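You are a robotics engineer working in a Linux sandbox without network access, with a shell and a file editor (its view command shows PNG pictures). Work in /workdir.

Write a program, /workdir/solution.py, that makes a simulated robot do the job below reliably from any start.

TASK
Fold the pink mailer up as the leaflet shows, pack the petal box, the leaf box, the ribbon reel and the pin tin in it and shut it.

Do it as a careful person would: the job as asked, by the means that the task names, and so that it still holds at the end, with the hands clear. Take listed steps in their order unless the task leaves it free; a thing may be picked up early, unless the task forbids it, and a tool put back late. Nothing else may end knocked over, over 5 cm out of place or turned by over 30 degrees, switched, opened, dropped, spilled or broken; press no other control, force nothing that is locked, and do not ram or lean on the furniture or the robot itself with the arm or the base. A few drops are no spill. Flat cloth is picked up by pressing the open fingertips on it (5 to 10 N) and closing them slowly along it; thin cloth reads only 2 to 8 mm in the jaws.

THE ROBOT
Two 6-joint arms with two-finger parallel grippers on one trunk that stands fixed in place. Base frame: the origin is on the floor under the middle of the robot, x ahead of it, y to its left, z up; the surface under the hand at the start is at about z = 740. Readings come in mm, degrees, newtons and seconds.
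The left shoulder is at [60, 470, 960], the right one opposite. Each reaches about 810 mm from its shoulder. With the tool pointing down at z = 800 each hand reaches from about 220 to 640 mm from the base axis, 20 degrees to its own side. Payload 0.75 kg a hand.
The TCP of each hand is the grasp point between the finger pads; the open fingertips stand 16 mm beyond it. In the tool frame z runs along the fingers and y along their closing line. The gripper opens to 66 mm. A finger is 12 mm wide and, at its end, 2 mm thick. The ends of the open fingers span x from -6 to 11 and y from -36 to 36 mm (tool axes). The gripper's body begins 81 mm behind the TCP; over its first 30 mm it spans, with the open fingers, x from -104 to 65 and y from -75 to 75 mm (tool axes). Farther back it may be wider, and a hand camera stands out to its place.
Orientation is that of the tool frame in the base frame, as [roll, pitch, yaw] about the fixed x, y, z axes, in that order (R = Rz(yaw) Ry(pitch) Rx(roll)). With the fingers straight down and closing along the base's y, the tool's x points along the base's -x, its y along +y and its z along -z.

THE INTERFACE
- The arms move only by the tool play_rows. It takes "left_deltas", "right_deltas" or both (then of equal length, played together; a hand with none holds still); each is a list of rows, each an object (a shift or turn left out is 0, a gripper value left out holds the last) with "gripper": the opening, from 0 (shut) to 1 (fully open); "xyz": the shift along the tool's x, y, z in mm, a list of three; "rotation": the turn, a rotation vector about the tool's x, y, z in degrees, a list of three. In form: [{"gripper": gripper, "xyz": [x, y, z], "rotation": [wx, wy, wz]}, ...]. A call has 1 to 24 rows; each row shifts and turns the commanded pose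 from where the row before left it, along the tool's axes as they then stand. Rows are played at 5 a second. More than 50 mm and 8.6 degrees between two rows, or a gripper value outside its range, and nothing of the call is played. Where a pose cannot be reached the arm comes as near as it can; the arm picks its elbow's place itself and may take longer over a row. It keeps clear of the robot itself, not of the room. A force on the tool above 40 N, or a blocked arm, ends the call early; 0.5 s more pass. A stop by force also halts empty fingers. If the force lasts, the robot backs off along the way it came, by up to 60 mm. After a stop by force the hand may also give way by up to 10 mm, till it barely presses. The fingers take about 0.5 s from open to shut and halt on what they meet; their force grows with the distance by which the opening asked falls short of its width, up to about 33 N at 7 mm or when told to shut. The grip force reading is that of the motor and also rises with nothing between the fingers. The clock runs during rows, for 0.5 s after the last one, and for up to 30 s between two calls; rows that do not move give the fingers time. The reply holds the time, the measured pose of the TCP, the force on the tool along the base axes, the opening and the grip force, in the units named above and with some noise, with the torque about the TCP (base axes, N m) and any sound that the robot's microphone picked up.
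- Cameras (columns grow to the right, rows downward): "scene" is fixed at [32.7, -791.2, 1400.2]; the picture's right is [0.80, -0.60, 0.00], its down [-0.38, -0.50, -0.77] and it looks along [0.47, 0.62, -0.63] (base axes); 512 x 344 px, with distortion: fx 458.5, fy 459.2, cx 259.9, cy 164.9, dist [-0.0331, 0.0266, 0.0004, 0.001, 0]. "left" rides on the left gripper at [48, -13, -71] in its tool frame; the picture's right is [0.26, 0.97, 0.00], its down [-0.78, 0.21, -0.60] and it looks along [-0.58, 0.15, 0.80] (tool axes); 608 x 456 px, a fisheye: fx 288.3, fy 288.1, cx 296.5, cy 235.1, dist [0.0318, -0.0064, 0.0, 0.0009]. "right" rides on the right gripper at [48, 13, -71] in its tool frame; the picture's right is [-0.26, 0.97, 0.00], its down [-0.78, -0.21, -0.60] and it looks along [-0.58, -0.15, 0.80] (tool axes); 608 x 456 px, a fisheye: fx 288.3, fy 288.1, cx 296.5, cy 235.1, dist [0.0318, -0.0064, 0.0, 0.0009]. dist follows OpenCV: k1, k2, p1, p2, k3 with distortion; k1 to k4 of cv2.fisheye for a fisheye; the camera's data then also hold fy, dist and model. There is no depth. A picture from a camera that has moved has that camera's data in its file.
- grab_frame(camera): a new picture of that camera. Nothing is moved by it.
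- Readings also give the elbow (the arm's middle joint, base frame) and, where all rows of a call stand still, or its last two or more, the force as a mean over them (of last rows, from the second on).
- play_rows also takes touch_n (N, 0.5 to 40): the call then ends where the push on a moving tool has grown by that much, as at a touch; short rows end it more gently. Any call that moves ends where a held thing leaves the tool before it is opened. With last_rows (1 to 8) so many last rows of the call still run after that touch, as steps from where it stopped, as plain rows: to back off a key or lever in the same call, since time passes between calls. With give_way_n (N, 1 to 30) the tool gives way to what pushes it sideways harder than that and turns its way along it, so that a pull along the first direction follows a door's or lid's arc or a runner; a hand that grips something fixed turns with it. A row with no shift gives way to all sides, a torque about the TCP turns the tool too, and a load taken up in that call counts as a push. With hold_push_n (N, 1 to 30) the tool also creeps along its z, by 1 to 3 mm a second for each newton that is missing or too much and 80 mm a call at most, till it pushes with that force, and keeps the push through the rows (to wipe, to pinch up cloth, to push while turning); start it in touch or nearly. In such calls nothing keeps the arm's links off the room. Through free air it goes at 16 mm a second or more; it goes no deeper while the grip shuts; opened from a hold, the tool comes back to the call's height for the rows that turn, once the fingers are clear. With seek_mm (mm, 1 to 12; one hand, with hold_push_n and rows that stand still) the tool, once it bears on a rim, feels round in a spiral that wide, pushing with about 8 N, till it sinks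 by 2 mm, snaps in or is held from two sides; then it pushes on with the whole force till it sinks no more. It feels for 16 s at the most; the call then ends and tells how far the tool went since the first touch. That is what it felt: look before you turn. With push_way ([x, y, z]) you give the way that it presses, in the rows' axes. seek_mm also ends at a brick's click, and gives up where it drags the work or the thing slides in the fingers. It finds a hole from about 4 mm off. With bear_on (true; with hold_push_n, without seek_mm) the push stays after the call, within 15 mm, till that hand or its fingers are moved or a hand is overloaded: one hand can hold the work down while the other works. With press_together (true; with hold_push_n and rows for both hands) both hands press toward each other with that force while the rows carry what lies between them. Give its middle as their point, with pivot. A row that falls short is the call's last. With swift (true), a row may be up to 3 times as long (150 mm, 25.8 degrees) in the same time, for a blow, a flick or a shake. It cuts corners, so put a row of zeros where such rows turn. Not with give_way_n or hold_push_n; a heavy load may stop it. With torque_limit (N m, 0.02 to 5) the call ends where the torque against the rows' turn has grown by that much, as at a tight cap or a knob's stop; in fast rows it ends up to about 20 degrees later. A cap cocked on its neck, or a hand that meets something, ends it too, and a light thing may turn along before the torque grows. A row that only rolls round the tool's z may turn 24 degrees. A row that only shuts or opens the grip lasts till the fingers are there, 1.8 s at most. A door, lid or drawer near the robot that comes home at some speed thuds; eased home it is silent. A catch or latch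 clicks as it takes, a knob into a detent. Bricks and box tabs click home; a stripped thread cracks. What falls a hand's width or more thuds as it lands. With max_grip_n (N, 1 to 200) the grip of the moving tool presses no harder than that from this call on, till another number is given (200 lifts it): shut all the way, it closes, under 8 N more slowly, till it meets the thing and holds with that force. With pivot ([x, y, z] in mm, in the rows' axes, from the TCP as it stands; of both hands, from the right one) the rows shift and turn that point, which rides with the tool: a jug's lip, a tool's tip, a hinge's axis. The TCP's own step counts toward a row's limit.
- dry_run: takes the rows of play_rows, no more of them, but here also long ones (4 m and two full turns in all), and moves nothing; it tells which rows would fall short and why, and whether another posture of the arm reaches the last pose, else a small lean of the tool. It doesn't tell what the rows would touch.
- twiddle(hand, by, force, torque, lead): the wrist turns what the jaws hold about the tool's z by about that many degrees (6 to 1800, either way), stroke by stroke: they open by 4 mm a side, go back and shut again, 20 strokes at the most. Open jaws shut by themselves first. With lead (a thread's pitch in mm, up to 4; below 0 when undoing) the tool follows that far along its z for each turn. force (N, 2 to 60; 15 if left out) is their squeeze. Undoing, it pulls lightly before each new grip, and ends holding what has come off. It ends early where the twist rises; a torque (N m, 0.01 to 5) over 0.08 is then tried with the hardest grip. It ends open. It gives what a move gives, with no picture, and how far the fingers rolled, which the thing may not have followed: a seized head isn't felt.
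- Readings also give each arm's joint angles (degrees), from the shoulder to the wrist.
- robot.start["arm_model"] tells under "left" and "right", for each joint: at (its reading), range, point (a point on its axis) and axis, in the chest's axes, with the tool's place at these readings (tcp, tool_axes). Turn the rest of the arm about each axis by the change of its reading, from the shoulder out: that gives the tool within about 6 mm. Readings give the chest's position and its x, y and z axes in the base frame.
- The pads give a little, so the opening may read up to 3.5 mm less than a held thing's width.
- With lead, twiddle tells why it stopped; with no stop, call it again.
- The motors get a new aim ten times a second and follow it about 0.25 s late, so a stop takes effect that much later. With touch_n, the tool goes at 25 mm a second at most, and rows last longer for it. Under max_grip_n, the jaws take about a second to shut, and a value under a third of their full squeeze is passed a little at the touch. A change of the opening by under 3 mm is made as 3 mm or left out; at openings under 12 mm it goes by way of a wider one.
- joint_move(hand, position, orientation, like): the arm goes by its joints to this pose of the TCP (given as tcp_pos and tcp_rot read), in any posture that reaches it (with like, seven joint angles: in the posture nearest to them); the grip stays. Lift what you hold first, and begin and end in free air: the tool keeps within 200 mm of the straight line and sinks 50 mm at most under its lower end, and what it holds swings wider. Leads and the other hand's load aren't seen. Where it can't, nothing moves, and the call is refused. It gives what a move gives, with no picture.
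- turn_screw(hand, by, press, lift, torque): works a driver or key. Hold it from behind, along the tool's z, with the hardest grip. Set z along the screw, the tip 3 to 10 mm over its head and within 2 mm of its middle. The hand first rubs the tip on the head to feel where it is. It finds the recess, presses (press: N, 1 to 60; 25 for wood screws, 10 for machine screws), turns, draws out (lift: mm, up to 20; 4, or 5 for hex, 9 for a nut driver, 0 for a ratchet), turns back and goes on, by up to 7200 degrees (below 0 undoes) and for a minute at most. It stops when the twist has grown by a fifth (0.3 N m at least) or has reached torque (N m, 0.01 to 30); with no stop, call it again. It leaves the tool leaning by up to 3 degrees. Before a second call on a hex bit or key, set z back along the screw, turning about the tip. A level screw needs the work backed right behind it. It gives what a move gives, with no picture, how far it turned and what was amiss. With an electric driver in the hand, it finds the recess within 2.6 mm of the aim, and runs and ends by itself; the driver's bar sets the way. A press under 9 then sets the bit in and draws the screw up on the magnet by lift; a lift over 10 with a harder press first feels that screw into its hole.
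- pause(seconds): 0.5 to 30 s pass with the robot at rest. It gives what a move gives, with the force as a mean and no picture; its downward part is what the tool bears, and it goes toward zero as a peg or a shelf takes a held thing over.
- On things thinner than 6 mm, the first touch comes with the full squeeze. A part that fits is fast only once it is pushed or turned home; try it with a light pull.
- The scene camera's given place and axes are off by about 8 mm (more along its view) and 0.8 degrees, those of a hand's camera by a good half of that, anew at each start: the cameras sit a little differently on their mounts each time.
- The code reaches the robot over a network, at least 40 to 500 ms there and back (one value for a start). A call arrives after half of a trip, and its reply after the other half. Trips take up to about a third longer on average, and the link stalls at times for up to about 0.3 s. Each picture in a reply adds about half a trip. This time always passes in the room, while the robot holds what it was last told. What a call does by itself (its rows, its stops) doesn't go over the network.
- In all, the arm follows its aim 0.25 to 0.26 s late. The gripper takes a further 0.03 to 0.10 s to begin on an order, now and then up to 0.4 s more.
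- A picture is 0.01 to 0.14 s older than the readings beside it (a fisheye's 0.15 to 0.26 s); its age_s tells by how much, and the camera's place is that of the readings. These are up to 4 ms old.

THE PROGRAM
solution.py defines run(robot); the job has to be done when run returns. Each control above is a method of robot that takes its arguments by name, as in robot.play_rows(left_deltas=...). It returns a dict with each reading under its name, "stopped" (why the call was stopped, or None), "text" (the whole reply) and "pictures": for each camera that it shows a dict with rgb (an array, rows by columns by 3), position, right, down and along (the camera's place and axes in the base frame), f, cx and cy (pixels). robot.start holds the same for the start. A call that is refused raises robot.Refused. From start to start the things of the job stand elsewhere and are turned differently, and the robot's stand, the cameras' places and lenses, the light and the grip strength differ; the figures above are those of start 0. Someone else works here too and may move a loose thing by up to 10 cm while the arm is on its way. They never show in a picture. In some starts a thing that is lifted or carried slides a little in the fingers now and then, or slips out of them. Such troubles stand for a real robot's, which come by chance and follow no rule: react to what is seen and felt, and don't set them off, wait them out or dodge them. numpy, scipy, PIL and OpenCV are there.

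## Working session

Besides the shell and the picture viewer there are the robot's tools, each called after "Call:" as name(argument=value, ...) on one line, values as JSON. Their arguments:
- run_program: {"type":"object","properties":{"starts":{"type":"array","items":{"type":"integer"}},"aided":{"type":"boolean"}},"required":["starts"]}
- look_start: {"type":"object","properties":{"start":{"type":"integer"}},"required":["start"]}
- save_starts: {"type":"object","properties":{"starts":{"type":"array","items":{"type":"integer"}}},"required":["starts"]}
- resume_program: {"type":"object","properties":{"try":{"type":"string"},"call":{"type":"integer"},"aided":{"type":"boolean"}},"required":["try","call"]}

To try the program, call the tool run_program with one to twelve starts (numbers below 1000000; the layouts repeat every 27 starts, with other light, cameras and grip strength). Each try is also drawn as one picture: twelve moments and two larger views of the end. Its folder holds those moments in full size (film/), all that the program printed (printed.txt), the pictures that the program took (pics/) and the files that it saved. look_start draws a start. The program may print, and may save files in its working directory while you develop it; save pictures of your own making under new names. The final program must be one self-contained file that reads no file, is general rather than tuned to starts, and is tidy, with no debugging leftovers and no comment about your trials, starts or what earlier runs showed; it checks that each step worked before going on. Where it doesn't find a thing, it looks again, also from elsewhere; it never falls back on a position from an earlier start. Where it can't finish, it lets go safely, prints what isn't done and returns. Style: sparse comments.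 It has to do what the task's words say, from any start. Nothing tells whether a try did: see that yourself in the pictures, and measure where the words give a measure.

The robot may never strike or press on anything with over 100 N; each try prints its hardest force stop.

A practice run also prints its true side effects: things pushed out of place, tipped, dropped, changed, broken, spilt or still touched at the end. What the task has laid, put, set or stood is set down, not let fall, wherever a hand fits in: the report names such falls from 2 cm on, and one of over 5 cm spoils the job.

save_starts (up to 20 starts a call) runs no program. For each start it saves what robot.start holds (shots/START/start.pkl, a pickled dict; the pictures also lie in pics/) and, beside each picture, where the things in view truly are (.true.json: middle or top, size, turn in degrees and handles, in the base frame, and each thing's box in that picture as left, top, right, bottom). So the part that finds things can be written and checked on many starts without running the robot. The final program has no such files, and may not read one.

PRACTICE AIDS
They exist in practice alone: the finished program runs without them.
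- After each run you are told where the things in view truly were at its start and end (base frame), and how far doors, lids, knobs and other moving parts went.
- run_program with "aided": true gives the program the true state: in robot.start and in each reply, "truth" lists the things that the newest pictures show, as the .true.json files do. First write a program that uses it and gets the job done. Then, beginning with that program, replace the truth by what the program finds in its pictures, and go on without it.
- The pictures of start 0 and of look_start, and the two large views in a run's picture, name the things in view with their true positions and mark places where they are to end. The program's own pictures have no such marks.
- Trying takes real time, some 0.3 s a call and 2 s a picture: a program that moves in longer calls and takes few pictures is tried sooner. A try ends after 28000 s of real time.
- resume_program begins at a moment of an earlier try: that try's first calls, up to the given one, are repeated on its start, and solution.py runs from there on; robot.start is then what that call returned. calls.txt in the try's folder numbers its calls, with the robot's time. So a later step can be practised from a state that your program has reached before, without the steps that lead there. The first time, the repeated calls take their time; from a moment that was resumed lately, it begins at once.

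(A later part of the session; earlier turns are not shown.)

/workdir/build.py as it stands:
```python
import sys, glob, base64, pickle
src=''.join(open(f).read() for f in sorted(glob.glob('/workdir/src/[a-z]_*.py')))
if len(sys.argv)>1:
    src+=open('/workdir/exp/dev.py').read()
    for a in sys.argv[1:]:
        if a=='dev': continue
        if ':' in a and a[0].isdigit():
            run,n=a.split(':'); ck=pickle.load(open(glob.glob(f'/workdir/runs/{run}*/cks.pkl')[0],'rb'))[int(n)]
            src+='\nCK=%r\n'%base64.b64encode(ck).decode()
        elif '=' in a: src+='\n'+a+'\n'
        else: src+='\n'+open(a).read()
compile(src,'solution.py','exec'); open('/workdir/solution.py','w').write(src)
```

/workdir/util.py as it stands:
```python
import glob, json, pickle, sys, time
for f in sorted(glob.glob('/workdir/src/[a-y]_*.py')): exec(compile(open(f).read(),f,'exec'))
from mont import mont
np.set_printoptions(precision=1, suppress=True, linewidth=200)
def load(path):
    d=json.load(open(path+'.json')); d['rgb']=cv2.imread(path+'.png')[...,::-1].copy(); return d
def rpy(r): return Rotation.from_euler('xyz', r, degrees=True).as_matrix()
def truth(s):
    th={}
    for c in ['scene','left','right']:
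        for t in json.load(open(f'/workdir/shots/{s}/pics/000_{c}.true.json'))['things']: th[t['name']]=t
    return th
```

```bash
cd /workdir && cat src/g_moves.py src/h_folds.py src/i_start.py src/z_run.py
```

```text
# ---------------------------------------------------------------- moving about and looking

DOWN = frame(-EZ, x=-EX)
NO_PUSH = np.zeros(3)

# For the left hand: the fingertips' place from the mailer, the wrist's lean and the side of the camera.
VIEWS = (((-25, 130, 135), (0, 25), (-1, 0)), ((0, 140, 110), (0, 38), (0, 1)), ((-90, 120, 130), (-15, 25), (-1, 1)),
         ((-60, 60, 160), (0, 15), (-1, 0)), ((-10, 200, 150), (0, 35), (0, 1)), ((-70, 170, 190), (-10, 25), (-1, 1)),
         ((-60, 100, 230), (0, 15), (-1, 0)))
LOW_VIEWS = (((-20, 150, 70), (0, 55), (-1, 0)), ((-50, 140, 80), (-15, 45), (-1, 0)), ((0, 150, 90), (0, 40), (0, 1)))


class Bench:
    """What is known of the mailer, the things and the table, and the hands' ways among them."""

    def __init__(self, robot):
        self.body = Body(robot)
        self.arms = self.left, self.right = self.body.left, self.body.right
        self.mailer = self.table = self.holder = None
        self.doubt = dict.fromkeys(POSE + tuple(CREASES), 0.0)
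        self.things = [Thing('petal box', 'red', 70, 48, 18), Thing('leaf box', 'yellow', 66, 36, 17),
                       Thing('ribbon reel', 'blue', 50, 50, 18), Thing('pin tin', 'white', 43, 43, 17)]

    def other(self, arm):
        return self.right if arm is self.left else self.left

    def obstacles(self, arm):
        other = self.other(arm)
        return mailer_points(self.mailer), hand_points(other.pose(), other.width)

    def room(self, arm, q, width, obstacles):
        """The hand's room beyond the margin it needs from the mailer, the other hand, the table, the trunk and the leaflet."""
        pose = arm.pose_at(q)
        points = hand_points(pose, width)
        return vec(min(gaps(pose, width, obstacles[0])) - 10, min(gaps(pose, width, obstacles[1])) - 20,
                   points[:, 2].min() - TABLE - 30, plate_gap(arm, q, width) - 5, self.table.room_behind(points) - 15)

    def home(self, arm):
        return arm.joints_for(vec(310, 370 * arm.side, 950), DOWN)

    def route(self, arm, goal, width):
        """Postures to swing through on the way to the goal."""
        obstacles, start, width = self.obstacles(arm), arm.aim, max(width, arm.width)
        need = np.minimum(0, np.minimum(*(self.room(arm, q, width, obstacles) for q in (start, goal)))) - 1

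        def clear(a, b):
            shares = np.linspace(0, 1, 3 + int(np.abs(b - a).max() / 3))[1:-1]
            return all((self.room(arm, a + (b - a) * t, width, obstacles) >= need).all() for t in shares)

        def exits(q):
            p, R = arm.pose_at(q)
            found = [arm.joints_for(p + shift, R, q) for shift in (
                EZ * 50, -R[:, 2] * 70 + EZ * 20, vec(0, 90 * arm.side, 70), vec(-20, 170 * arm.side, 90), EZ * 150)]
            return [[]] + [[f] for f in found if f is not None and clear(q, f)]

        if clear(start, goal):
            return [goal]
        outs, ins = exits(start), exits(goal)
        for via in ([], [self.home(arm)]):
            for a, b in sorted(((a, b) for a in range(len(outs)) for b in range(len(ins))), key=sum):
                middle = ([start] + outs[a])[-1:] + via + (ins[b] + [goal])[:1]
                if all(clear(u, v) for u, v in zip(middle, middle[1:])):
                    return outs[a] + via + ins[b] + [goal]
        raise Failed(f'the {arm.hand} hand finds no clear way')

    def swing(self, arm, goal, grip=None):
        grip = arm.grip if grip is None else grip
        if arm.adrift:
            self.body.jump(arm, arm.q - arm.sag(arm.q))
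        for q in self.route(arm, goal, grip):
            self.body.play({arm: arm.swing(q, 200, grip)}, rest=int(q is goal), free=True)

    def travel(self, arm, p, R, grip=None):
        q = arm.joints_for(p, R)
        if q is None:
            raise Failed(f'the {arm.hand} arm cannot reach {np.round(p)}')
        self.swing(arm, q, grip)

    def park(self, arm):
        self.swing(arm, self.home(arm))

    def approach(self, arm, pose, far, near, grip, within=1.5):
        """Brings the fingertips by way of a far to a near offset from the pose, and lets them come to rest there."""
        self.travel(arm, pose[0] + far, pose[1], grip)
        self.body.move(arm, pose[0] + near, free=True)
        self.body.settle(arm, within=within)

    def press(self, arm, p, R, force):
        """Sets the shut fingertips on a point and leans on it."""
        self.approach(arm, (p, R), EZ * 45, EZ * 8, 0, 2)
        self.body.move(arm, p - EZ, speed=25, push=-3 * EZ)
        self.body.stay(arm, 3, push=-force * EZ)

    def let_go(self, arm, grip, shift=None, back=60):
        """Ends the push, opens the fingers and draws them away, if not told otherwise along themselves."""
        arm.lever = 0.0
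        if self.holder is arm:
            self.holder = None
        self.body.stay(arm, 2, push=NO_PUSH)
        if grip != arm.grip:
            self.body.stay(arm, 3, grip=grip, max_grip_n=200)
        p, R = arm.target()
        self.body.move(arm, p + (-R[:, 2] * back if shift is None else shift), speed=80)

    def back_off(self):
        """Frees both hands from whatever they were at."""
        for arm in self.arms:
            p, R = arm.target()
            if p[2] < TABLE + 200 and self.room(arm, arm.aim, arm.width, self.obstacles(arm))[:3].min() < 15:
                for shift in (-R[:, 2] * 70, EZ * 70, -R[:, 2] * 30):
                    if arm.joints_for(p + shift, R, arm.aim) is not None:
                        self.let_go(arm, min(OPEN, arm.width + 20), shift)
                        break
        self.holder = None

    def expect(self, angles=None, shift=5, turn=2.5):
        """Notes how far the mailer may have moved, and for each crease named its likely angle and a spread."""
        for name, spread in zip(POSE, (shift, shift, turn)):
            self.doubt[name] = max(self.doubt[name], spread)
        for name, (angle, spread) in (angles or {}).items():
            self.doubt[name] = spread
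            if angle is not None:
                self.mailer.state[name] = angle

    def views(self, arm, focus, views):
        flip, obstacles = vec(1, arm.side, 1), self.obstacles(arm)
        for offset, lean, camera in views:
            q = arm.joints_for(focus + vec(*offset) * flip, leaning(lean * flip[:2], camera * flip[:2]))
            if q is not None and self.room(arm, q, OPEN, obstacles).min() > 0:
                yield q

    def study(self, cameras, prior, spreads):
        self.mailer.state.update(prior)
        for camera in cameras:
            camera.arm.place_camera(camera, camera.q)
        return (*track(self.mailer, cameras, spreads), dict(self.mailer.state))

    def look(self, arm, *wanted, focus=(0, 0), views=VIEWS):
        """Takes pictures from one place after another until the mailer's place and the wanted angles are sure."""
        prior, cameras, best = dict(self.mailer.state), [], (0.0,)
        spreads = {name: spread and max(spread, 3 if name in ('x', 'y') else 1.5) for name, spread in self.doubt.items()}
        wide = {name: 35 if name in ('x', 'y') else 12 if name == 'yaw' else 2 * spread for name, spread in spreads.items()}
        for q in list(self.views(arm, self.mailer.at(*focus), views)):
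            self.swing(arm, q, OPEN)
            cameras = cameras[-2:] + [self.body.picture(arm.hand)]
            best = self.study(cameras, prior, spreads)
            if best[0] < 0.45:
                best = max(best, self.study(cameras, prior, wide), key=lambda result: result[0])
            self.mailer.state.update(best[2] if best[0] > 0.33 else prior)
            if best[0] > 0.45 and all(best[1][name] < 2.5 for name in POSE + wanted if name in best[1]):
                break
        if best[0] <= 0.33:
            raise Failed('the mailer is not to be seen where it should be')
        self.doubt.update(best[1])

    def attempt(self, what, action, creases):
        try:
            action()
        except Failed as failure:
            print(f'While trying to {what}: {failure}.')
            self.back_off()
            self.expect({name: (None, 30) for name in creases}, 20, 8)
            for arm in self.arms:
                self.park(arm)
            for arm in self.arms:
                self.look(arm)
                self.park(arm)

    def work_through(self, *steps, tries=5):
        """Takes the first step whose result is missing until none is. A step: name, test, action, the creases it moves."""
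        taken = []
        while True:
            what, _, action, *creases = next((step for step in steps if not step[1]()), (None,) * 3)
            if what is None:
                return
            if taken.count(what) == tries:
                raise Failed(f'could not {what}')
            taken.append(what)
            self.attempt(what, action, creases)


# ---------------------------------------------------------------- folding

class Crease:
    """The plane across a crease at one place along it. Angles count from the panel's flat position."""

    def __init__(self, mailer, name, along, camera=1):
        parent, point, axis = PANELS[name][:3]
        R, p = mailer.frames()[parent]
        self.origin = R @ (vec(*point, 0) + np.abs(axis) * along) + p
        self.axis, self.up = R @ axis, R[:, 2]
        self.out = np.cross(self.up, self.axis)
        self.camera = self.axis * camera

    def ray(self, angle):
        return self.out * cos(angle) + self.up * sin(angle)

    def at(self, angle, radius, under=0.0):
        return self.origin + self.ray(angle) * radius + self.ray(angle - 90) * under

    def plane(self, p):
        return vec((p - self.origin) @ self.out, (p - self.origin) @ self.up)

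    def tool(self, angle):
        return frame(-self.ray(angle), x=self.camera)

    def outer_finger(self, p, angle, width):
        """The pose, with the wrist toward that angle, that has the outer fingertip at p."""
        return p + self.ray(angle + 90) * width / 2, self.tool(angle)


def ease(arm, poses, width=OPEN):
    """How far the arm stays from its limits along these poses; below zero it cannot follow them."""
    least, q = 40.0, None
    for pose in poses:
        q = arm.joints_for(*pose, q)
        if q is None:
            return -50.0
        least = min(least, (q - LOW).min() - 8, (HIGH - q).min() - 8, q[2] - 30, q[4] - 14, plate_gap(arm, q, width))
    return least


# ---------------------------------------------------------------- getting to know the bench

# For the left hand: the fingertips' place, the way they point and the side of the camera.
CALIBRATION_VIEWS = (
    ((380, 30, 880), (0.2, -0.3, -1), (-1, 0, 0)), ((330, 0, 850), (0.2, -0.3, -1), (-1, 1, 0)),
    ((320, 20, 815), (0, -0.7, -1), (0, 1, 0)), ((300, 50, 830), (0, 0, -1), (1, 1, 0)),
    ((290, 50, 830), (-0.25, 0, -1), (-1, 0, 0)), ((330, 120, 810), (0, 0.1, -1), (-1, -0.6, 0)),
    ((370, 80, 830), (0.6, 0, -1), (-1, 0, 0)))
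SURVEY_VIEWS = (((480, 220, 930), (0.45, 0, -1), (-1, 0, 0)), ((460, 370, 950), (0.25, 0, -1), (-1, 0, 0)),
                ((310, 370, 950), (-0.2, 0, -1), (-1, 0, 0)))


def tour(bench, arm, views, shift=0.0):
    flip, cameras = vec(1, arm.side, 1), []
    for p, z, x in views:
        q = arm.joints_for(p * flip + shift * EY, frame(z * flip, x=x * flip))
        if q is not None:
            bench.body.play({arm: arm.swing(q, 200, OPEN)}, rest=1, free=True)
            cameras.append(bench.body.picture(arm.hand))
    return cameras


def calibrate(bench):
    """Measures the flat blank, and by it the errors of both arms and their cameras. Gives all pictures taken."""
    body, mounts = bench.body, [arm.mount for arm in bench.arms]
    for arm in bench.arms:
        body.jump(arm, arm.joints_for(vec(300, 380 * arm.side, 980), DOWN))
    _, blank = match_blank([body.picture('scene')], range(-180, 180, 4), (350, 0), 200)
    for _ in range(3):
        close, far = [], []
        for arm, mount in zip(bench.arms, mounts):
            arm.mount, arm.offset = mount, np.zeros(6)
            close += tour(bench, arm, CALIBRATION_VIEWS, blank[1] / 2)
            far += tour(bench, arm, SURVEY_VIEWS)
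            fit_mount(arm, [camera for camera in close if camera.arm is arm])
        for camera in close:
            camera.arm.place_camera(camera, camera.q)
        _, blank = match_blank(close[::2], range(-180, 180, 4), (350, 0), 200)
        used, seats = [camera for camera in close if align_camera(camera, blank)], [arm.mount for arm in bench.arms]
        while all(sum(camera.arm is arm for camera in used) >= 5 for arm in bench.arms):
            place, misses = fit_arms(bench.arms, used, blank, seats)
            if max(misses) < 1.5:
                bench.mailer = Mailer(*place)
                for camera in close + far:
                    camera.arm.place_camera(camera, camera.q)
                return close + far
            del used[int(np.argmax(misses))]
    raise Failed('the flat mailer was not found')


def sight(bench, thing, cameras, reach=np.inf):
    """Looks for a thing in these pictures, within reach of where it was last seen. A new place needs a clearer view."""
    allowed = cv2.erode(bench.table.open, disc(2)) > 0
    for other in bench.things:
        if other.place is not None:
            away = np.linalg.norm(GRID - other.place[:2], axis=-1)
            allowed &= away < reach if other is thing else (away > 32) | (thing.base > 0)
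    found = [(sure + 0.25 * (thing.place is not None and norm((place - thing.place)[:2]) < 22), place)
             for camera in cameras for place, sure in thing.find(camera, bench.mailer, allowed)]
    sure, place = max(found, key=lambda f: f[0], default=(0, None))
    if sure > 0.72:
        thing.place = place
    return sure > 0.72


def search(bench, thing):
    """Looks for a thing all over the table."""
    for arm in sorted(bench.arms, key=lambda arm: 0 if thing.place is None else -arm.side * thing.place[1]):
        bench.park(bench.other(arm))
        flip = vec(1, arm.side, 1)
        for p, z, x in SURVEY_VIEWS + (((330, 200, 950), (0, 0, -1), (-1, 0, 0)), ((400, 330, 900), (0, -0.3, -1), (0, 1, 0))):
            q = arm.joints_for(p * flip, frame(z * flip, x=x * flip))
            if q is not None and bench.room(arm, q, OPEN, bench.obstacles(arm)).min() > 0:
                bench.swing(arm, q, OPEN)
                if sight(bench, thing, [bench.body.picture(arm.hand)]):
                    return
    raise Failed(f'the {thing.name} was not found')


def survey(bench):
    cameras = calibrate(bench)
    bench.table = Table(cameras, bench.mailer)
    for thing in bench.things:
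        if not sight(bench, thing, cameras):
            search(bench, thing)


# ---------------------------------------------------------------- the job

STAGES = survey, clear_table, raise_walls, build_sides, pack, shut_lid


def withdraw(bench):
    if bench.table:
        bench.back_off()
        for arm in bench.arms:
            bench.park(arm)


def run(robot):
    bench = Bench(robot)
    for stages in (STAGES, [withdraw]):
        try:
            for stage in stages:
                stage(bench)
        except (Failed, robot.Refused) as failure:
            print(f'Not done: {failure}.')
```

```bash
cd /workdir && python3 build.py dev && OMP_NUM_THREADS=1 timeout 500 python3 fake.py 0 | tail -5; cat exp/dev.py
```

```text
0 t=984 calls=388 pics=42 cpu=4 aside [590  69]>[410 330] [506 258]>[510 300]
     hands -2 seat<roll<attempt<work_throu


# ---- development harness
import pickle, base64, zlib, io, time as _time, traceback, sys as _sys, types as _types
np.set_printoptions(precision=1, suppress=True, linewidth=200)
LONG={'front':'front wall','back':'back wall','lid':'lid','flap':'tuck flap'}; SHORT={'front':'F','back':'B','lid':'L','flap':'T'}
for _s in HANDS:
    for _k,(_v,_w) in {'front ear':('front ear','fe'),'back ear':('back ear','be'),'outer':('outer wall','o'),'top':('wall top','t'),'inner':('inner wall','i'),'wing':('lid wing','w')}.items():
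        LONG[_s+' '+_k]=_s+' '+_v; SHORT[_s+' '+_k]=_s[0].upper()+_w
DUMP=[]; TRACE=[]; VERBOSE=set()
class Counted:
    def __init__(s, robot, n=0):
        s._r=robot; s.n=n; s.start=robot.start; s.Refused=robot.Refused; s.truth={}; s.t=0; s.note(robot.start)
    def note(s, r):
        s.t=r.get('time_s',s.t)
        for t in r.get('truth') or []: s.truth[t['name'].replace('pink mailer ','')]={**t,'n':s.n}
    def __getattr__(s, name):
        if name.startswith('_'): raise AttributeError(name)
        def call(**kw):
            r=getattr(s._r,name)(**kw); s.n+=1; s.note(r)
            extra={k:v for k,v in r.items() if not k.startswith(('left','right','chest')) and k not in ('text','time_s','truth','pictures','taken','stops so far') and v}
            if extra: print('     [%d]'%s.n, str(extra)[:200])
            return r
        return call
def tline(robot):
    T=robot.truth; m=T.get('pink mailer')
    return ('' if m is None else "M%.0f,%.0f,%.0f %.0f t%.0f "%(*m['centre'],m['yaw'],m['tilt']))+' '.join("%s=%.0f"%(SHORT[k],T[v]["now"]) for k,v in LONG.items() if v in T and T[v]['n']==robot.n and abs(T[v]['now'])>2)
def callers():
    f=_sys._getframe(2); out=[]
    while f: out.append((f.f_code.co_name,f.f_lineno)); f=f.f_back
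    return [o for o in out if o[0] not in ('move','stay','<lambda>','play','_play_')]
_play=Body.play
def _play_(body,plans,*a,**k):
    try: return _play(body,plans,*a,**k)
    finally:
        c=callers(); m=BENCH[0].mailer; s=''
        for arm in plans:
            p,t=arm.pose()[0],arm.target()[0]; f=(lambda v:v) if m is None else (lambda v:v@m.R)
            s+=f" {arm.hand[0]} p{p if m is None else m.local(p)} e{f(p-t)} F{f(arm.force).round()} w{arm.width}"
        TRACE.append(f"[{body.robot.n}] {c[1][0]}>{c[0][0]}:{c[0][1]}{s} | {tline(body.robot)}")
Body.play=_play_
_picture=Body.picture
def _picture_(body,name):
    c=_picture(body,name); c.n=body.robot.n; c.hand=name; return c
Body.picture=_picture_
def cdump(c):
    if hasattr(c,'arm'):
        k=Camera.__new__(Camera); c.arm.place_camera(k,c.q); return dict(n=c.n,hand=c.hand,q=c.q,p=k.p,R=k.R)
    return dict(n=c.n,hand=c.hand,p=c.p,R=c.R)
def compare(bench):
    T=bench.body.robot.truth; st=bench.mailer.state; m=T.get('pink mailer'); n=bench.body.robot.n
    s='M %.0f,%.0f %.0f'%tuple(bench.mailer.place)
    if m: s+=' (%+.1f %+.1f %+.1f z%.0f t%.0f)'%(st['x']-m['centre'][0],st['y']-m['centre'][1],wrap(st['yaw']-m['yaw']),m['centre'][2]-741,m['tilt'])
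    for k,v in LONG.items():
        t=T.get(v,{}).get('now')
        if abs(st[k])>1.5 or t is not None and abs(t)>1.5:
            s+=' %s=%.0f'%(SHORT[k],st[k])+('' if t is None or abs(st[k]-t)<2.5 else '(%.0f%s)'%(t,'' if T[v]['n']==n else '?'))+('~' if bench.doubt[k]>2.5 else '')
    return s
_study=Bench.study; FITS=[]
def _study_(bench,cameras,prior,spreads):
    r=_study(bench,cameras,prior,spreads); FITS.append(round(r[0],2))
    DUMP.append(dict(kind='look',n=bench.body.robot.n,cams=[cdump(c) for c in cameras],prior=dict(prior),spreads=dict(spreads),result=r,truth=dict(bench.body.robot.truth))); return r
Bench.study=_study_
_look=Bench.look
def _look_(bench,arm,*a,**k):
    FITS.clear()
    try: _look(bench,arm,*a,**k)
    finally: print(f'   [{bench.body.robot.n}] {bench.body.robot.t:.0f}s {callers()[0][0]} {arm.hand[0]} {FITS}',compare(bench))
Bench.look=_look_
_sight=sight
def sight(bench,thing,cameras,*a,**k):
    before=None if thing.place is None else thing.place.copy(); r=_sight(bench,thing,cameras,*a,**k); t=bench.body.robot.truth.get(thing.name)
    DUMP.append(dict(kind='sight',n=bench.body.robot.n,cams=[cdump(c) for c in cameras],name=thing.name,before=before,base=thing.base,result=(r,thing.place),truth=dict(bench.body.robot.truth),mailer=dict(bench.mailer.state)))
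    e='' if t is None else ' true %s'%vec(*t['centre'],t['yaw']) if not r else ' err %s z%.0f t%.0f'%(vec(*(thing.place[:2]-t['centre'][:2]),0 if thing.round else wrap(thing.place[2]-t['yaw'],180)),t['centre'][2],t['tilt'])
    print(f'   [{bench.body.robot.n}] {callers()[0][0]} {thing.name} {r} {thing.place}{e}'); return r
_attempt=Bench.attempt
def _attempt_(bench,what,*a):
    save(bench); print(f'[{bench.body.robot.n}] {bench.body.robot.t:.0f}s {what}')
    if what in STOP: raise SystemError('stopped before '+what)
    return _attempt(bench,what,*a)
Bench.attempt=_attempt_; STOP=(); PREP=None
CKS={}; BENCH=[None]; STAGE=[0]
def save(bench):
    body=bench.body; r=body.robot; reply=body.reply; body.robot=None; body.reply={k:v for k,v in reply.items() if k not in ('pictures','truth')}
    CKS[r.n]=zlib.compress(pickle.dumps((r.n,r.truth,bench,STAGE[0]))); body.robot=r; body.reply=reply
CLASSES=('Body','Arm','Mailer','Camera','Thing','Droop','Bench','Table')
class _U(pickle.Unpickler):
    def find_class(s, mod, name):
        return globals()[name] if name in CLASSES else super().find_class(mod,name)
def restore(robot):
    n,truth,bench,stage=_U(io.BytesIO(zlib.decompress(base64.b64decode(CK)))).load(); body=bench.body
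    body.robot=Counted(robot,n); body.robot.truth={**truth,**body.robot.truth}
    return bench,stage
_m=_sys.modules.setdefault('devmod',_types.ModuleType('devmod'))
for _c in CLASSES: globals()[_c].__module__='devmod'; setattr(_m,_c,globals()[_c])
LAST=99
def run(robot):
    bench,stage=restore(robot) if 'CK' in globals() else (Bench(Counted(robot)),0)
    BENCH[0]=bench; t0=_time.time()
    try:
        if PREP: PREP(bench)
        for STAGE[0] in range(stage,min(LAST+1,len(STAGES))):
            STAGES[STAGE[0]](bench)
            if STAGE[0]==0: print(compare(bench),'edge',bench.table.edge,'ends',bench.table.ends[14:-14:10],'offsets',bench.left.offset,bench.right.offset)
        print('DONE')
    except Exception as e:
        print('FAIL',repr(e),' '.join(f'{f.name}:{f.lineno}' for f in traceback.extract_tb(e.__traceback__)))
    try:
        STAGE[0]+=1; save(bench); STAGE[0]-=1
        if LAST>9 and not STOP: withdraw(bench)
    finally:
        print(f'[{bench.body.robot.n}] {bench.body.robot.t:.0f}s real {_time.time()-t0:.0f}s cpu {_time.process_time():.0f}',tline(bench.body.robot))
        pickle.dump(DUMP,open('dump.pkl','wb')); pickle.dump(CKS,open('cks.pkl','wb')); open('trace.txt','w').write('\n'.join(TRACE))
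```

```bash
cd /workdir && cat src/k_walls.py
```

```text
# ---------------------------------------------------------------- raising the front and back walls

PADS = [(x * s, y) for s in (1, -1) for x, y in ((110, -80), (110, 80), (118, 0), (55, 165))] + [(0, 185), (0, -80)]


def flat_station(bench):
    """Where the blank lies best for its long walls: across the robot, the front wall toward one arm."""
    s = 1 if abs(wrap(bench.mailer.state['yaw'] + 165)) < abs(wrap(bench.mailer.state['yaw'] + 15)) else -1
    return vec(np.clip(bench.table.edge + 170, 315, 380), 50 * s, -90 - 75 * s)


def slide(start, goal, count=13):
    """Places from start to goal, keeping toward the robot for as long as may be."""
    way = vec(*(goal - start)[:2], wrap(goal[2] - start[2]))
    return [start + way * (t * t if way[0] > 0 else t * (2 - t), t, t) for t in np.linspace(0, 1, count)]


def near(mailer, goal, shift, turn):
    return norm((mailer.place - goal)[:2]) < shift and abs(wrap(mailer.place[2] - goal[2])) < turn


def drag(bench, goal, force=8):
    """Slides the flat blank with a fingertip of each hand pressed on it."""
    body, mailer, places = bench.body, bench.mailer, slide(bench.mailer.place, goal)
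    turns = {arm: leaning((0, 25 * arm.side), (-1, 0)) for arm in bench.arms}
    for count in (13, 9, 6, 4):
        ways = {pad: np.array([Mailer(*place).at(*pad, 2) for place in places[:count]]) for pad in PADS}
        left, right = ({pad: way for pad, way in ways.items() if way[:, 0].min() > bench.table.edge + 25
                        and ease(arm, [(way[0] + EZ * 45, turns[arm])] + [(p, turns[arm]) for p in way], 0) > 0}.values()
                       for arm in bench.arms)
        apart, *pair = max((((a - b)[:, 1].min() + 0.3 * norm(a[0] - b[0]), a, b) for a in left for b in right
                            if (a - b)[:, 1].min() > 90), key=lambda option: option[0], default=(0,))
        if apart:
            break
    else:
        raise Failed('the blank is out of reach')
    plans = {}
    for arm in bench.arms:
        bench.park(arm)
    for arm, way in zip(bench.arms, pair):
        bench.press(arm, way[0] + EZ, turns[arm], force)
        plans[arm] = [(arm.joints_for(a + (b - a) * t, turns[arm], arm.aim), 0, force * (0.3 * (b - a) / max(norm(b - a), 3) - EZ))
                      for a, b in zip(way, way[1:]) for t in (0.33, 0.67, 1)]
    body.play(plans, rest=1)
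    mailer.state.update(zip(POSE, places[count - 1]))
    bench.expect(shift=12, turn=5)
    for arm in bench.arms:
        bench.let_go(arm, 0, EZ * 50)
    bench.park(bench.right)
    bench.look(bench.left)


def best_crease(bench, arm, name, alongs, poses):
    options = [Crease(bench.mailer, name, along, camera) for along in alongs for camera in (1, -1)]
    return max(options, key=lambda crease: ease(arm, poses(crease)))


def pry(bench, arm, name, depth):
    """Lifts the edge of a flat panel: one fingertip pins the card before the crease, the other rubs the edge up."""
    body, lean = bench.body, 27

    def rocked(crease, anchor, angle, width):
        return anchor + crease.ray(angle - 90) * width / 2, crease.tool(angle)

    def poses(crease):
        return [rocked(crease, crease.at(0, depth + 4 - OPEN, -CARD / 2), angle, OPEN) for angle in (87, 100, 90 + lean)]

    crease = best_crease(bench, arm, name, (-30, 30), poses)
    p, R = poses(crease)[0]
    bench.park(bench.other(arm))
    bench.approach(arm, (p, R), EZ * 45, EZ * 6, OPEN, 1.2)
    body.move(arm, p - EZ * 2, speed=20, push=-3 * EZ)
    body.play({arm: arm.stay(1, (OPEN + depth + 6) / 2) + arm.stay(2, depth + 6)})
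    outward = np.sign(R[:, 1] @ crease.out)
    arm.lever = -outward * 20
    body.stay(arm, 3, push=-15 * EZ - 1.5 * crease.out)
    body.stay(arm, 6, grip=depth - 8, max_grip_n=10)
    arm.lever = -outward * arm.width / 2
    anchor = arm.target()[0] - crease.ray(-3) * arm.width / 2
    body.play({arm: [(arm.joints_for(*rocked(crease, anchor, angle, arm.width), arm.aim), arm.grip, arm.push)
                     for angle in np.linspace(87, 90 + lean, 24)[1:]]}, rest=10)
    body.stay(arm, 3, grip=OPEN, max_grip_n=200)
    bench.let_go(arm, OPEN, crease.ray(70) * 45)
    bench.expect({name: (5, 6)}, 8, 3)
    bench.look(arm, name, focus=bench.mailer.local(crease.origin)[:2] * 0.7)


def hook(bench, arm, crease, angle, depth, wrist, floor):
    """Sets the outer fingertip down before a panel's lifted edge. Gives its place under the edge and its way there."""
    edge, way = crease.at(angle, depth, CARD / 2), crease.ray(wrist - 5.6)
    height = crease.plane(edge)[1]
    tip = edge - way * (height - np.clip(height - 5, floor, 2.5)) / way[2]
    pose = crease.outer_finger(tip, wrist, 30)
    bench.approach(arm, pose, edge - tip + crease.out * 15 + EZ * 35, crease.out * 12 + EZ * 4, 30, 1.2)
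    bench.body.move(arm, pose[0] + crease.out * 10, speed=20)
    return tip, way


def raise_front(bench, arm):
    body, mailer, other, wrist = bench.body, bench.mailer, bench.other(arm), 52
    angle = mailer.state['front']
    if angle < 2.5:
        return pry(bench, arm, 'front', 53.2)

    def finger(crease, p):
        return crease.outer_finger(p, wrist, 30)

    def arc(start, end):
        return [finger(crease, crease.at(t, 41, CARD / 2)) for t in np.linspace(start, end, 2 + int(abs(end - start) / 12))[1:]]

    crease = best_crease(bench, arm, 'front', (-30, 30), lambda c: [finger(c, c.at(t, 43)) for t in (5, 90, 160)])
    bench.park(arm)
    bench.press(other, *mailer.hand_pose((0, 15, 3), (0, 42), (arm.side, 0)), 16)
    if angle < 22:
        tip, way = hook(bench, arm, crease, angle, 53.2, wrist, -0.5)
        under = norm(crease.at(angle, 53.2, CARD / 2) - tip)
        body.move(arm, *finger(crease, tip), speed=30, push=-2 * crease.out)
        body.play({arm: arm.line([finger(crease, crease.at(t, 53.2, CARD / 2) - way * k) for t, k in (
            (angle + 8, under + 1), (max(28, angle + 14), (under + 13) / 2), (42, 12))], 30, push=2 * crease.ray(120))})
        angle = 42
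    else:
        angle -= 14
        bench.approach(arm, finger(crease, crease.at(angle, 41, CARD / 2)), crease.ray(wrist) * 50, NO_PUSH, 30, 2)
    for top in (100, 130, 151):
        body.play({arm: arm.line(arc(angle, top), 50, push=crease.ray(top + 90) * min(0.06 * top, 8))}, rest=2)
        angle = top
    body.pause(12)
    body.play({arm: arm.line(arc(angle, 70), 50, push=NO_PUSH)})
    body.move(arm, arm.target()[0] + crease.ray(60) * 40)
    bench.expect({'front': (88, 30), 'left front ear': (-8, 12), 'right front ear': (-8, 12)})
    bench.let_go(other, 0, EZ * 45 + mailer.R[:, 1] * 20)
    bench.park(other)
    bench.look(arm, 'front')


def raise_back(bench, arm):
    """Slips a finger under the lid, pinches it and folds the back wall by it; the lid stays bent open."""
    body, mailer, other, wrist = bench.body, bench.mailer, bench.other(arm), 55
    angle, s = mailer.state['back'], other.side
    if angle < 30 and mailer.state['flap'] + angle < 2.5:
        return pry(bench, arm, 'flap', 47.8)

    def pinch(angle, lid):
        return crease.at(angle, WALL_H) + crease.ray(lid) * 69, crease.tool(lid)

    def arc(start, end):
        return [pinch(t, min(t, wrist)) for t in np.linspace(start, end, 2 + int(abs(end - start) / 10))[1:]]

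    flap = best_crease(bench, arm, 'flap', (0,), lambda c: [c.outer_finger(c.at(t, 45), w, 30) for t, w in ((5, 60), (90, 100))])
    crease = Crease(mailer, 'back', 0)
    crease.camera = flap.camera
    bench.park(arm)
    bench.press(other, *mailer.hand_pose((-45 * s, -12, 3), (-14 * s, -14), (s, 0)), 16)
    if angle < 30:
        tip, _ = hook(bench, arm, flap, mailer.state['flap'], 47.8, 60, 0.5)
        body.move(arm, tip - 2 * crease.out + flap.ray(150) * 15, speed=30)
        body.play({arm: arm.line([crease.outer_finger(crease.at(t, r, CARD / 2), w, 30) for t, r, w in (
            (6, 196, 52), (12, 190, 42), (18, 175, 36), (21, 150, 33), (22, 122, 32))], 50)})
        angle = 24
        body.move(arm, crease.at(angle, 122), crease.tool(30), speed=30, grip=0, rest=3)
    else:
        p, R = pinch(angle, angle + mailer.state['lid'])
        bench.approach(arm, (p, R), -R[:, 2] * 105, -R[:, 2] * 90, 55)
        body.move(arm, p, speed=50)
        body.stay(arm, 4, grip=0)
    if arm.width > 0.8:
        for top in (top for top in (55, 90, 130, 160) if top > angle):
            push = crease.ray(top + 90) * min(0.06 * top, 8) - 2 * crease.ray(top)
            body.play({arm: arm.line(arc(angle, top), 40, push=push)}, rest=2)
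            angle = top
        body.pause(20)
        body.play({arm: arm.line(arc(angle, 90), 40, push=NO_PUSH)}, rest=1)
        bench.expect({'back': (86, 15), 'lid': (-51, 15), 'left back ear': (-25, 15), 'right back ear': (-25, 15),
                      'left wing': (1, 3), 'right wing': (1, 3), 'flap': (None, 4), 'front': (None, 4)})
    else:
        bench.expect({name: (None, 8) for name in ('back', 'lid', 'flap')})
    bench.let_go(arm, 60, crease.ray(50) * 100)
    bench.let_go(other, 0, EZ * 70)
    bench.park(other)
    bench.look(arm, 'back', 'lid', focus=(0, 50))


def raise_walls(bench):
    mailer, station = bench.mailer, flat_station(bench)
    state, front = mailer.state, bench.left if station[1] > 0 else bench.right
    back = bench.other(front)

    def in_place():
        return state['front'] > 20 or near(mailer, station, *((22, 8) if state['flap'] < 2.5 else (50, 15)))

    bench.work_through(
        ('turn the blank', in_place, partial(drag, bench, station)),
        ('lift the flap', lambda: state['flap'] >= 2.5 or state['front'] > 20, partial(pry, bench, back, 'flap', 47.8), 'flap'),
        ('raise the front wall', lambda: state['front'] > 72, partial(raise_front, bench, front), 'front'),
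        ('raise the back wall', lambda: state['back'] > 68, partial(raise_back, bench, back), 'back', 'lid', 'flap'), tries=10)


# ---------------------------------------------------------------- the side walls

def hold_front(bench, arm):
    """Pinches the front wall and carries the mailer by it to where both arms reach its sides."""
    body, mailer, s = bench.body, bench.mailer, arm.side

    def pinch(z, place):
        return Mailer(*place).hand_pose((-55 * s, -HALF_W - 1, z), (-28 * s, 0), (s, 0))

    p, R = pinch(22, mailer.place)
    p = p + mailer.R[:, 1] * 35 * sin(mailer.state['front'] - 90)
    bench.park(bench.other(arm))
    bench.approach(arm, (p, R), -R[:, 2] * 60, -R[:, 2] * 42, 35)
    body.move(arm, *pinch(22, mailer.place), speed=40)
    body.stay(arm, 4, grip=0)
    if arm.width < 0.8:
        raise Failed('the front wall was missed')
    if not near(mailer, BOX_STATION, 12, 5):
        body.play({arm: arm.line([pinch(40, place) for place in slide(mailer.place, BOX_STATION, 9)], 60)}, free=True)
        mailer.state.update(zip(POSE, BOX_STATION))
        body.settle(arm)
        body.move(arm, *pinch(22, mailer.place), speed=30, push=-3 * EZ)
    body.stay(arm, 3, push=-12 * EZ)
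    bench.holder = arm
    bench.expect({'front': (90, 3), 'back': (None, 3), 'lid': (None, 3), arm.hand + ' front ear': (None, 10),
                  arm.hand + ' back ear': (None, 5)}, 8, 4)


def hold_side(bench, arm):
    body = bench.body
    crease = side_crease(bench, arm)
    p = crease.origin - crease.out * 3 + EZ * 22
    bench.approach(arm, (p, crease.tool(90)), EZ * 55, EZ * 40, 36, 2)
    body.move(arm, p, speed=40)
    body.stay(arm, 4, grip=0)
    body.stay(arm, 3, push=-12 * EZ)
    if arm.width < 4:
        raise Failed('the side wall was missed')
    if bench.holder:
        bench.let_go(bench.holder, 30)
    bench.holder = arm
    bench.expect()


def side_crease(bench, arm):
    crease = Crease(bench.mailer, arm.hand + ' outer', 0)
    crease.camera = -bench.mailer.R[:, 1]
    return crease


def locked(bench, arm):
    return bench.mailer.state[arm.hand + ' outer'] > 82


def steady(bench, arm):
    """Has the other hand hold the mailer for this one."""
    other = bench.other(arm)
    if bench.holder is not other:
        (hold_side if locked(bench, other) else hold_front)(bench, other)
        bench.look(arm, 'back', arm.hand + ' back ear', arm.hand + ' front ear')


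def fold_ear(bench, arm, end):
    steady(bench, arm)
    body, mailer, name = bench.body, bench.mailer, f'{arm.hand} {end} ear'
    s, e, start = -arm.side, 1 if end == 'back' else -1, mailer.state[name] - 28

    def pose(t):
        lean = s * np.interp(t, (-30, 90, 170), (38, 22, 0)), -e * np.interp(t, (80, 170), (0, 22))
        return mailer.hand_pose((s * (EAR_X + 40 * cos(t)), e * (HALF_W - 40 * sin(t)), 13), lean, (-s, 0))

    def push(t):
        return mailer.R @ vec(-s * sin(t), -e * cos(t), 0) * np.clip(t / 60, 0.5, 2.6)

    p, R = pose(start)
    bench.approach(arm, (p, R), -R[:, 2] * 60, -R[:, 2] * 12, 0, 2)
    body.play({arm: arm.follow([(pose(t), 0, push(t)) for t in np.linspace(start, 160, 15)], 50)}, rest=2)
    body.pause(6)
    body.play({arm: arm.line([pose(t) for t in (145, 130, 120)], 50, push=NO_PUSH)})
    body.move(arm, arm.target()[0] + EZ * 60)
    bench.expect({name: (98, 30), 'back': (None, 7)})
    bench.look(arm, name, 'back')


def trim_back(bench, arm):
    """Brings the back wall upright by its ear."""
    steady(bench, arm)
    body, mailer, name = bench.body, bench.mailer, arm.hand + ' back ear'
    crease = Crease(mailer, 'back', -84 * arm.side)
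    p = crease.at(mailer.state['back'], 28, -32)
    bench.approach(arm, (p, frame(-EZ, x=-mailer.R[:, 1])), EZ * 50, EZ * 30, 35)
    body.move(arm, p, speed=40)
    body.stay(arm, 3, grip=0)
    body.move(arm, crease.at(92, 28, -32), speed=20, push=7 * crease.ray(230), rest=4)
    bench.let_go(arm, 25, EZ * 60)
    bench.expect({'back': (86, 6), name: (93, 6)})
    bench.look(arm, name, 'back')


def roll(bench, arm):
    """Raises the outer wall, rolls the inner one over the ears and clicks its tabs into the floor."""
    steady(bench, arm)
    body, mailer, holder, crease = bench.body, bench.mailer, bench.holder, side_crease(bench, arm)
    outer = mailer.state[arm.hand + ' outer']

    def fingers(which, u, z, wrist, width):
        return crease.origin + crease.out * u + EZ * z + which * crease.ray(wrist - 90) * width / 2, crease.tool(wrist)

    def go(which, stations, push):
        push = crease.out * push[0] + EZ * push[1]
        body.play({arm: arm.follow([(fingers(which, *station), station[3], push) for station in stations])}, rest=2)

    if outer < 15:
        bench.approach(arm, fingers(1, 130, 3, 48, 0), crease.out * 5 + EZ * 37, NO_PUSH, 0, 2)
        p, R = holder.target()
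        body.stay(holder, 2, push=NO_PUSH)
        body.move(holder, p + EZ * 25, rot(crease.axis * 4) @ R, speed=40)
        body.play({arm: arm.line([fingers(1, u, z, 48, 0) for u, z in ((92, 3), (90, 22))], 50)})
        body.move(holder, p, R, speed=30, push=-3 * EZ)
        body.stay(holder, 3, push=-12 * EZ)
    else:
        bench.approach(arm, fingers(1, 92 * cos(outer - 5), 92 * sin(outer - 5), 48, 0), crease.ray(48) * 30, NO_PUSH, 0, 3)
    go(1, [(92 * cos(t), 92 * sin(t), 48, 0) for t in (25, 40, 55, 70, 75) if t > outer - 5], (-1, 1))
    go(1, [(12, 89, 48, 0), (-8, 86, 48, 20)], (-2, 0))
    go(-1, [(25, 45, 48, 48)] * (outer >= 15) + [(3, 42, wrist, 48) for wrist in (48, 60, 75)] + [(3, 40, 90, 48)], (-1, -2))
    go(-1, [(2, 22, 90, 34), (2, 20, 90, 26)], (0, -2))
    go(-1, [(1.4, 20, 90, 18), (1.4, 20, 90, 11)], (0, 0))
    seat(bench, arm)


def seat(bench, arm):
    """Squeezes the double wall that stands between the fingers and leans it inward until its tabs click."""
    body, crease, clicks = bench.body, side_crease(bench, arm), bench.body.clicks
    outer, top, inner = (arm.hand + part for part in (' outer', ' top', ' inner'))
    body.stay(arm, 5, grip=0, push=-5 * EZ)
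    p = arm.target()[0]
    for wrist in (100, 105, 109):
        if body.clicks < clicks + 2:
            body.move(arm, p - EZ, crease.tool(wrist), speed=30, rest=2)
    body.move(arm, p, crease.tool(90), speed=30, push=-8 * EZ, rest=2)
    bench.let_go(arm, 30)
    bench.expect({outer: (80, 30), top: (81, 0), inner: (98, 0)})
    bench.expect({arm.hand + ear: (89.5, 0) for ear in (' front ear', ' back ear')})
    bench.look(arm, outer)
    if not locked(bench, arm):
        bench.expect({top: (52, 12), inner: (56, 15), outer: (None, 8)})
        bench.expect({arm.hand + ear: (98, 8) for ear in (' front ear', ' back ear')})
        return bench.look(arm, outer)
    bench.expect({outer: (89.5, 0)})
    for y in (0, -28, 28):
        if y == 0 or body.clicks < clicks + 2:
            bench.press(arm, *bench.mailer.hand_pose((-82 * arm.side, y, 56), (-10 * arm.side, 0), (arm.side, 0)), 17)
            bench.let_go(arm, 0, EZ * 40)


def side_steps(bench, arm):
    state, side = bench.mailer.state, arm.hand + ' '
    for end in ('back', 'front'):
        name = side + end + ' ear'
        yield f'fold in the {name}', lambda name=name: state[name] > 82, partial(fold_ear, bench, arm, end), name, 'front', 'back'
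    yield 'bring the back wall upright', lambda: state['back'] > 82 or locked(bench, arm), partial(trim_back, bench, arm), 'back'
    yield f'lock the {side}wall', partial(locked, bench, arm), partial(roll, bench, arm), side + 'outer', side + 'top', side + 'inner'


def build_sides(bench):
    first = bench.right if bench.mailer.state['yaw'] < -90 else bench.left
    bench.work_through(*side_steps(bench, first), *side_steps(bench, bench.other(first)))
    if bench.holder:
        arm = bench.holder
        bench.park(bench.other(arm))
        bench.let_go(arm, 30)
        bench.expect({'front': (89.5, 0), 'back': (88.5, 1.5), 'lid': (None, 4)}, 8, 4)
        bench.look(arm, 'lid')
```

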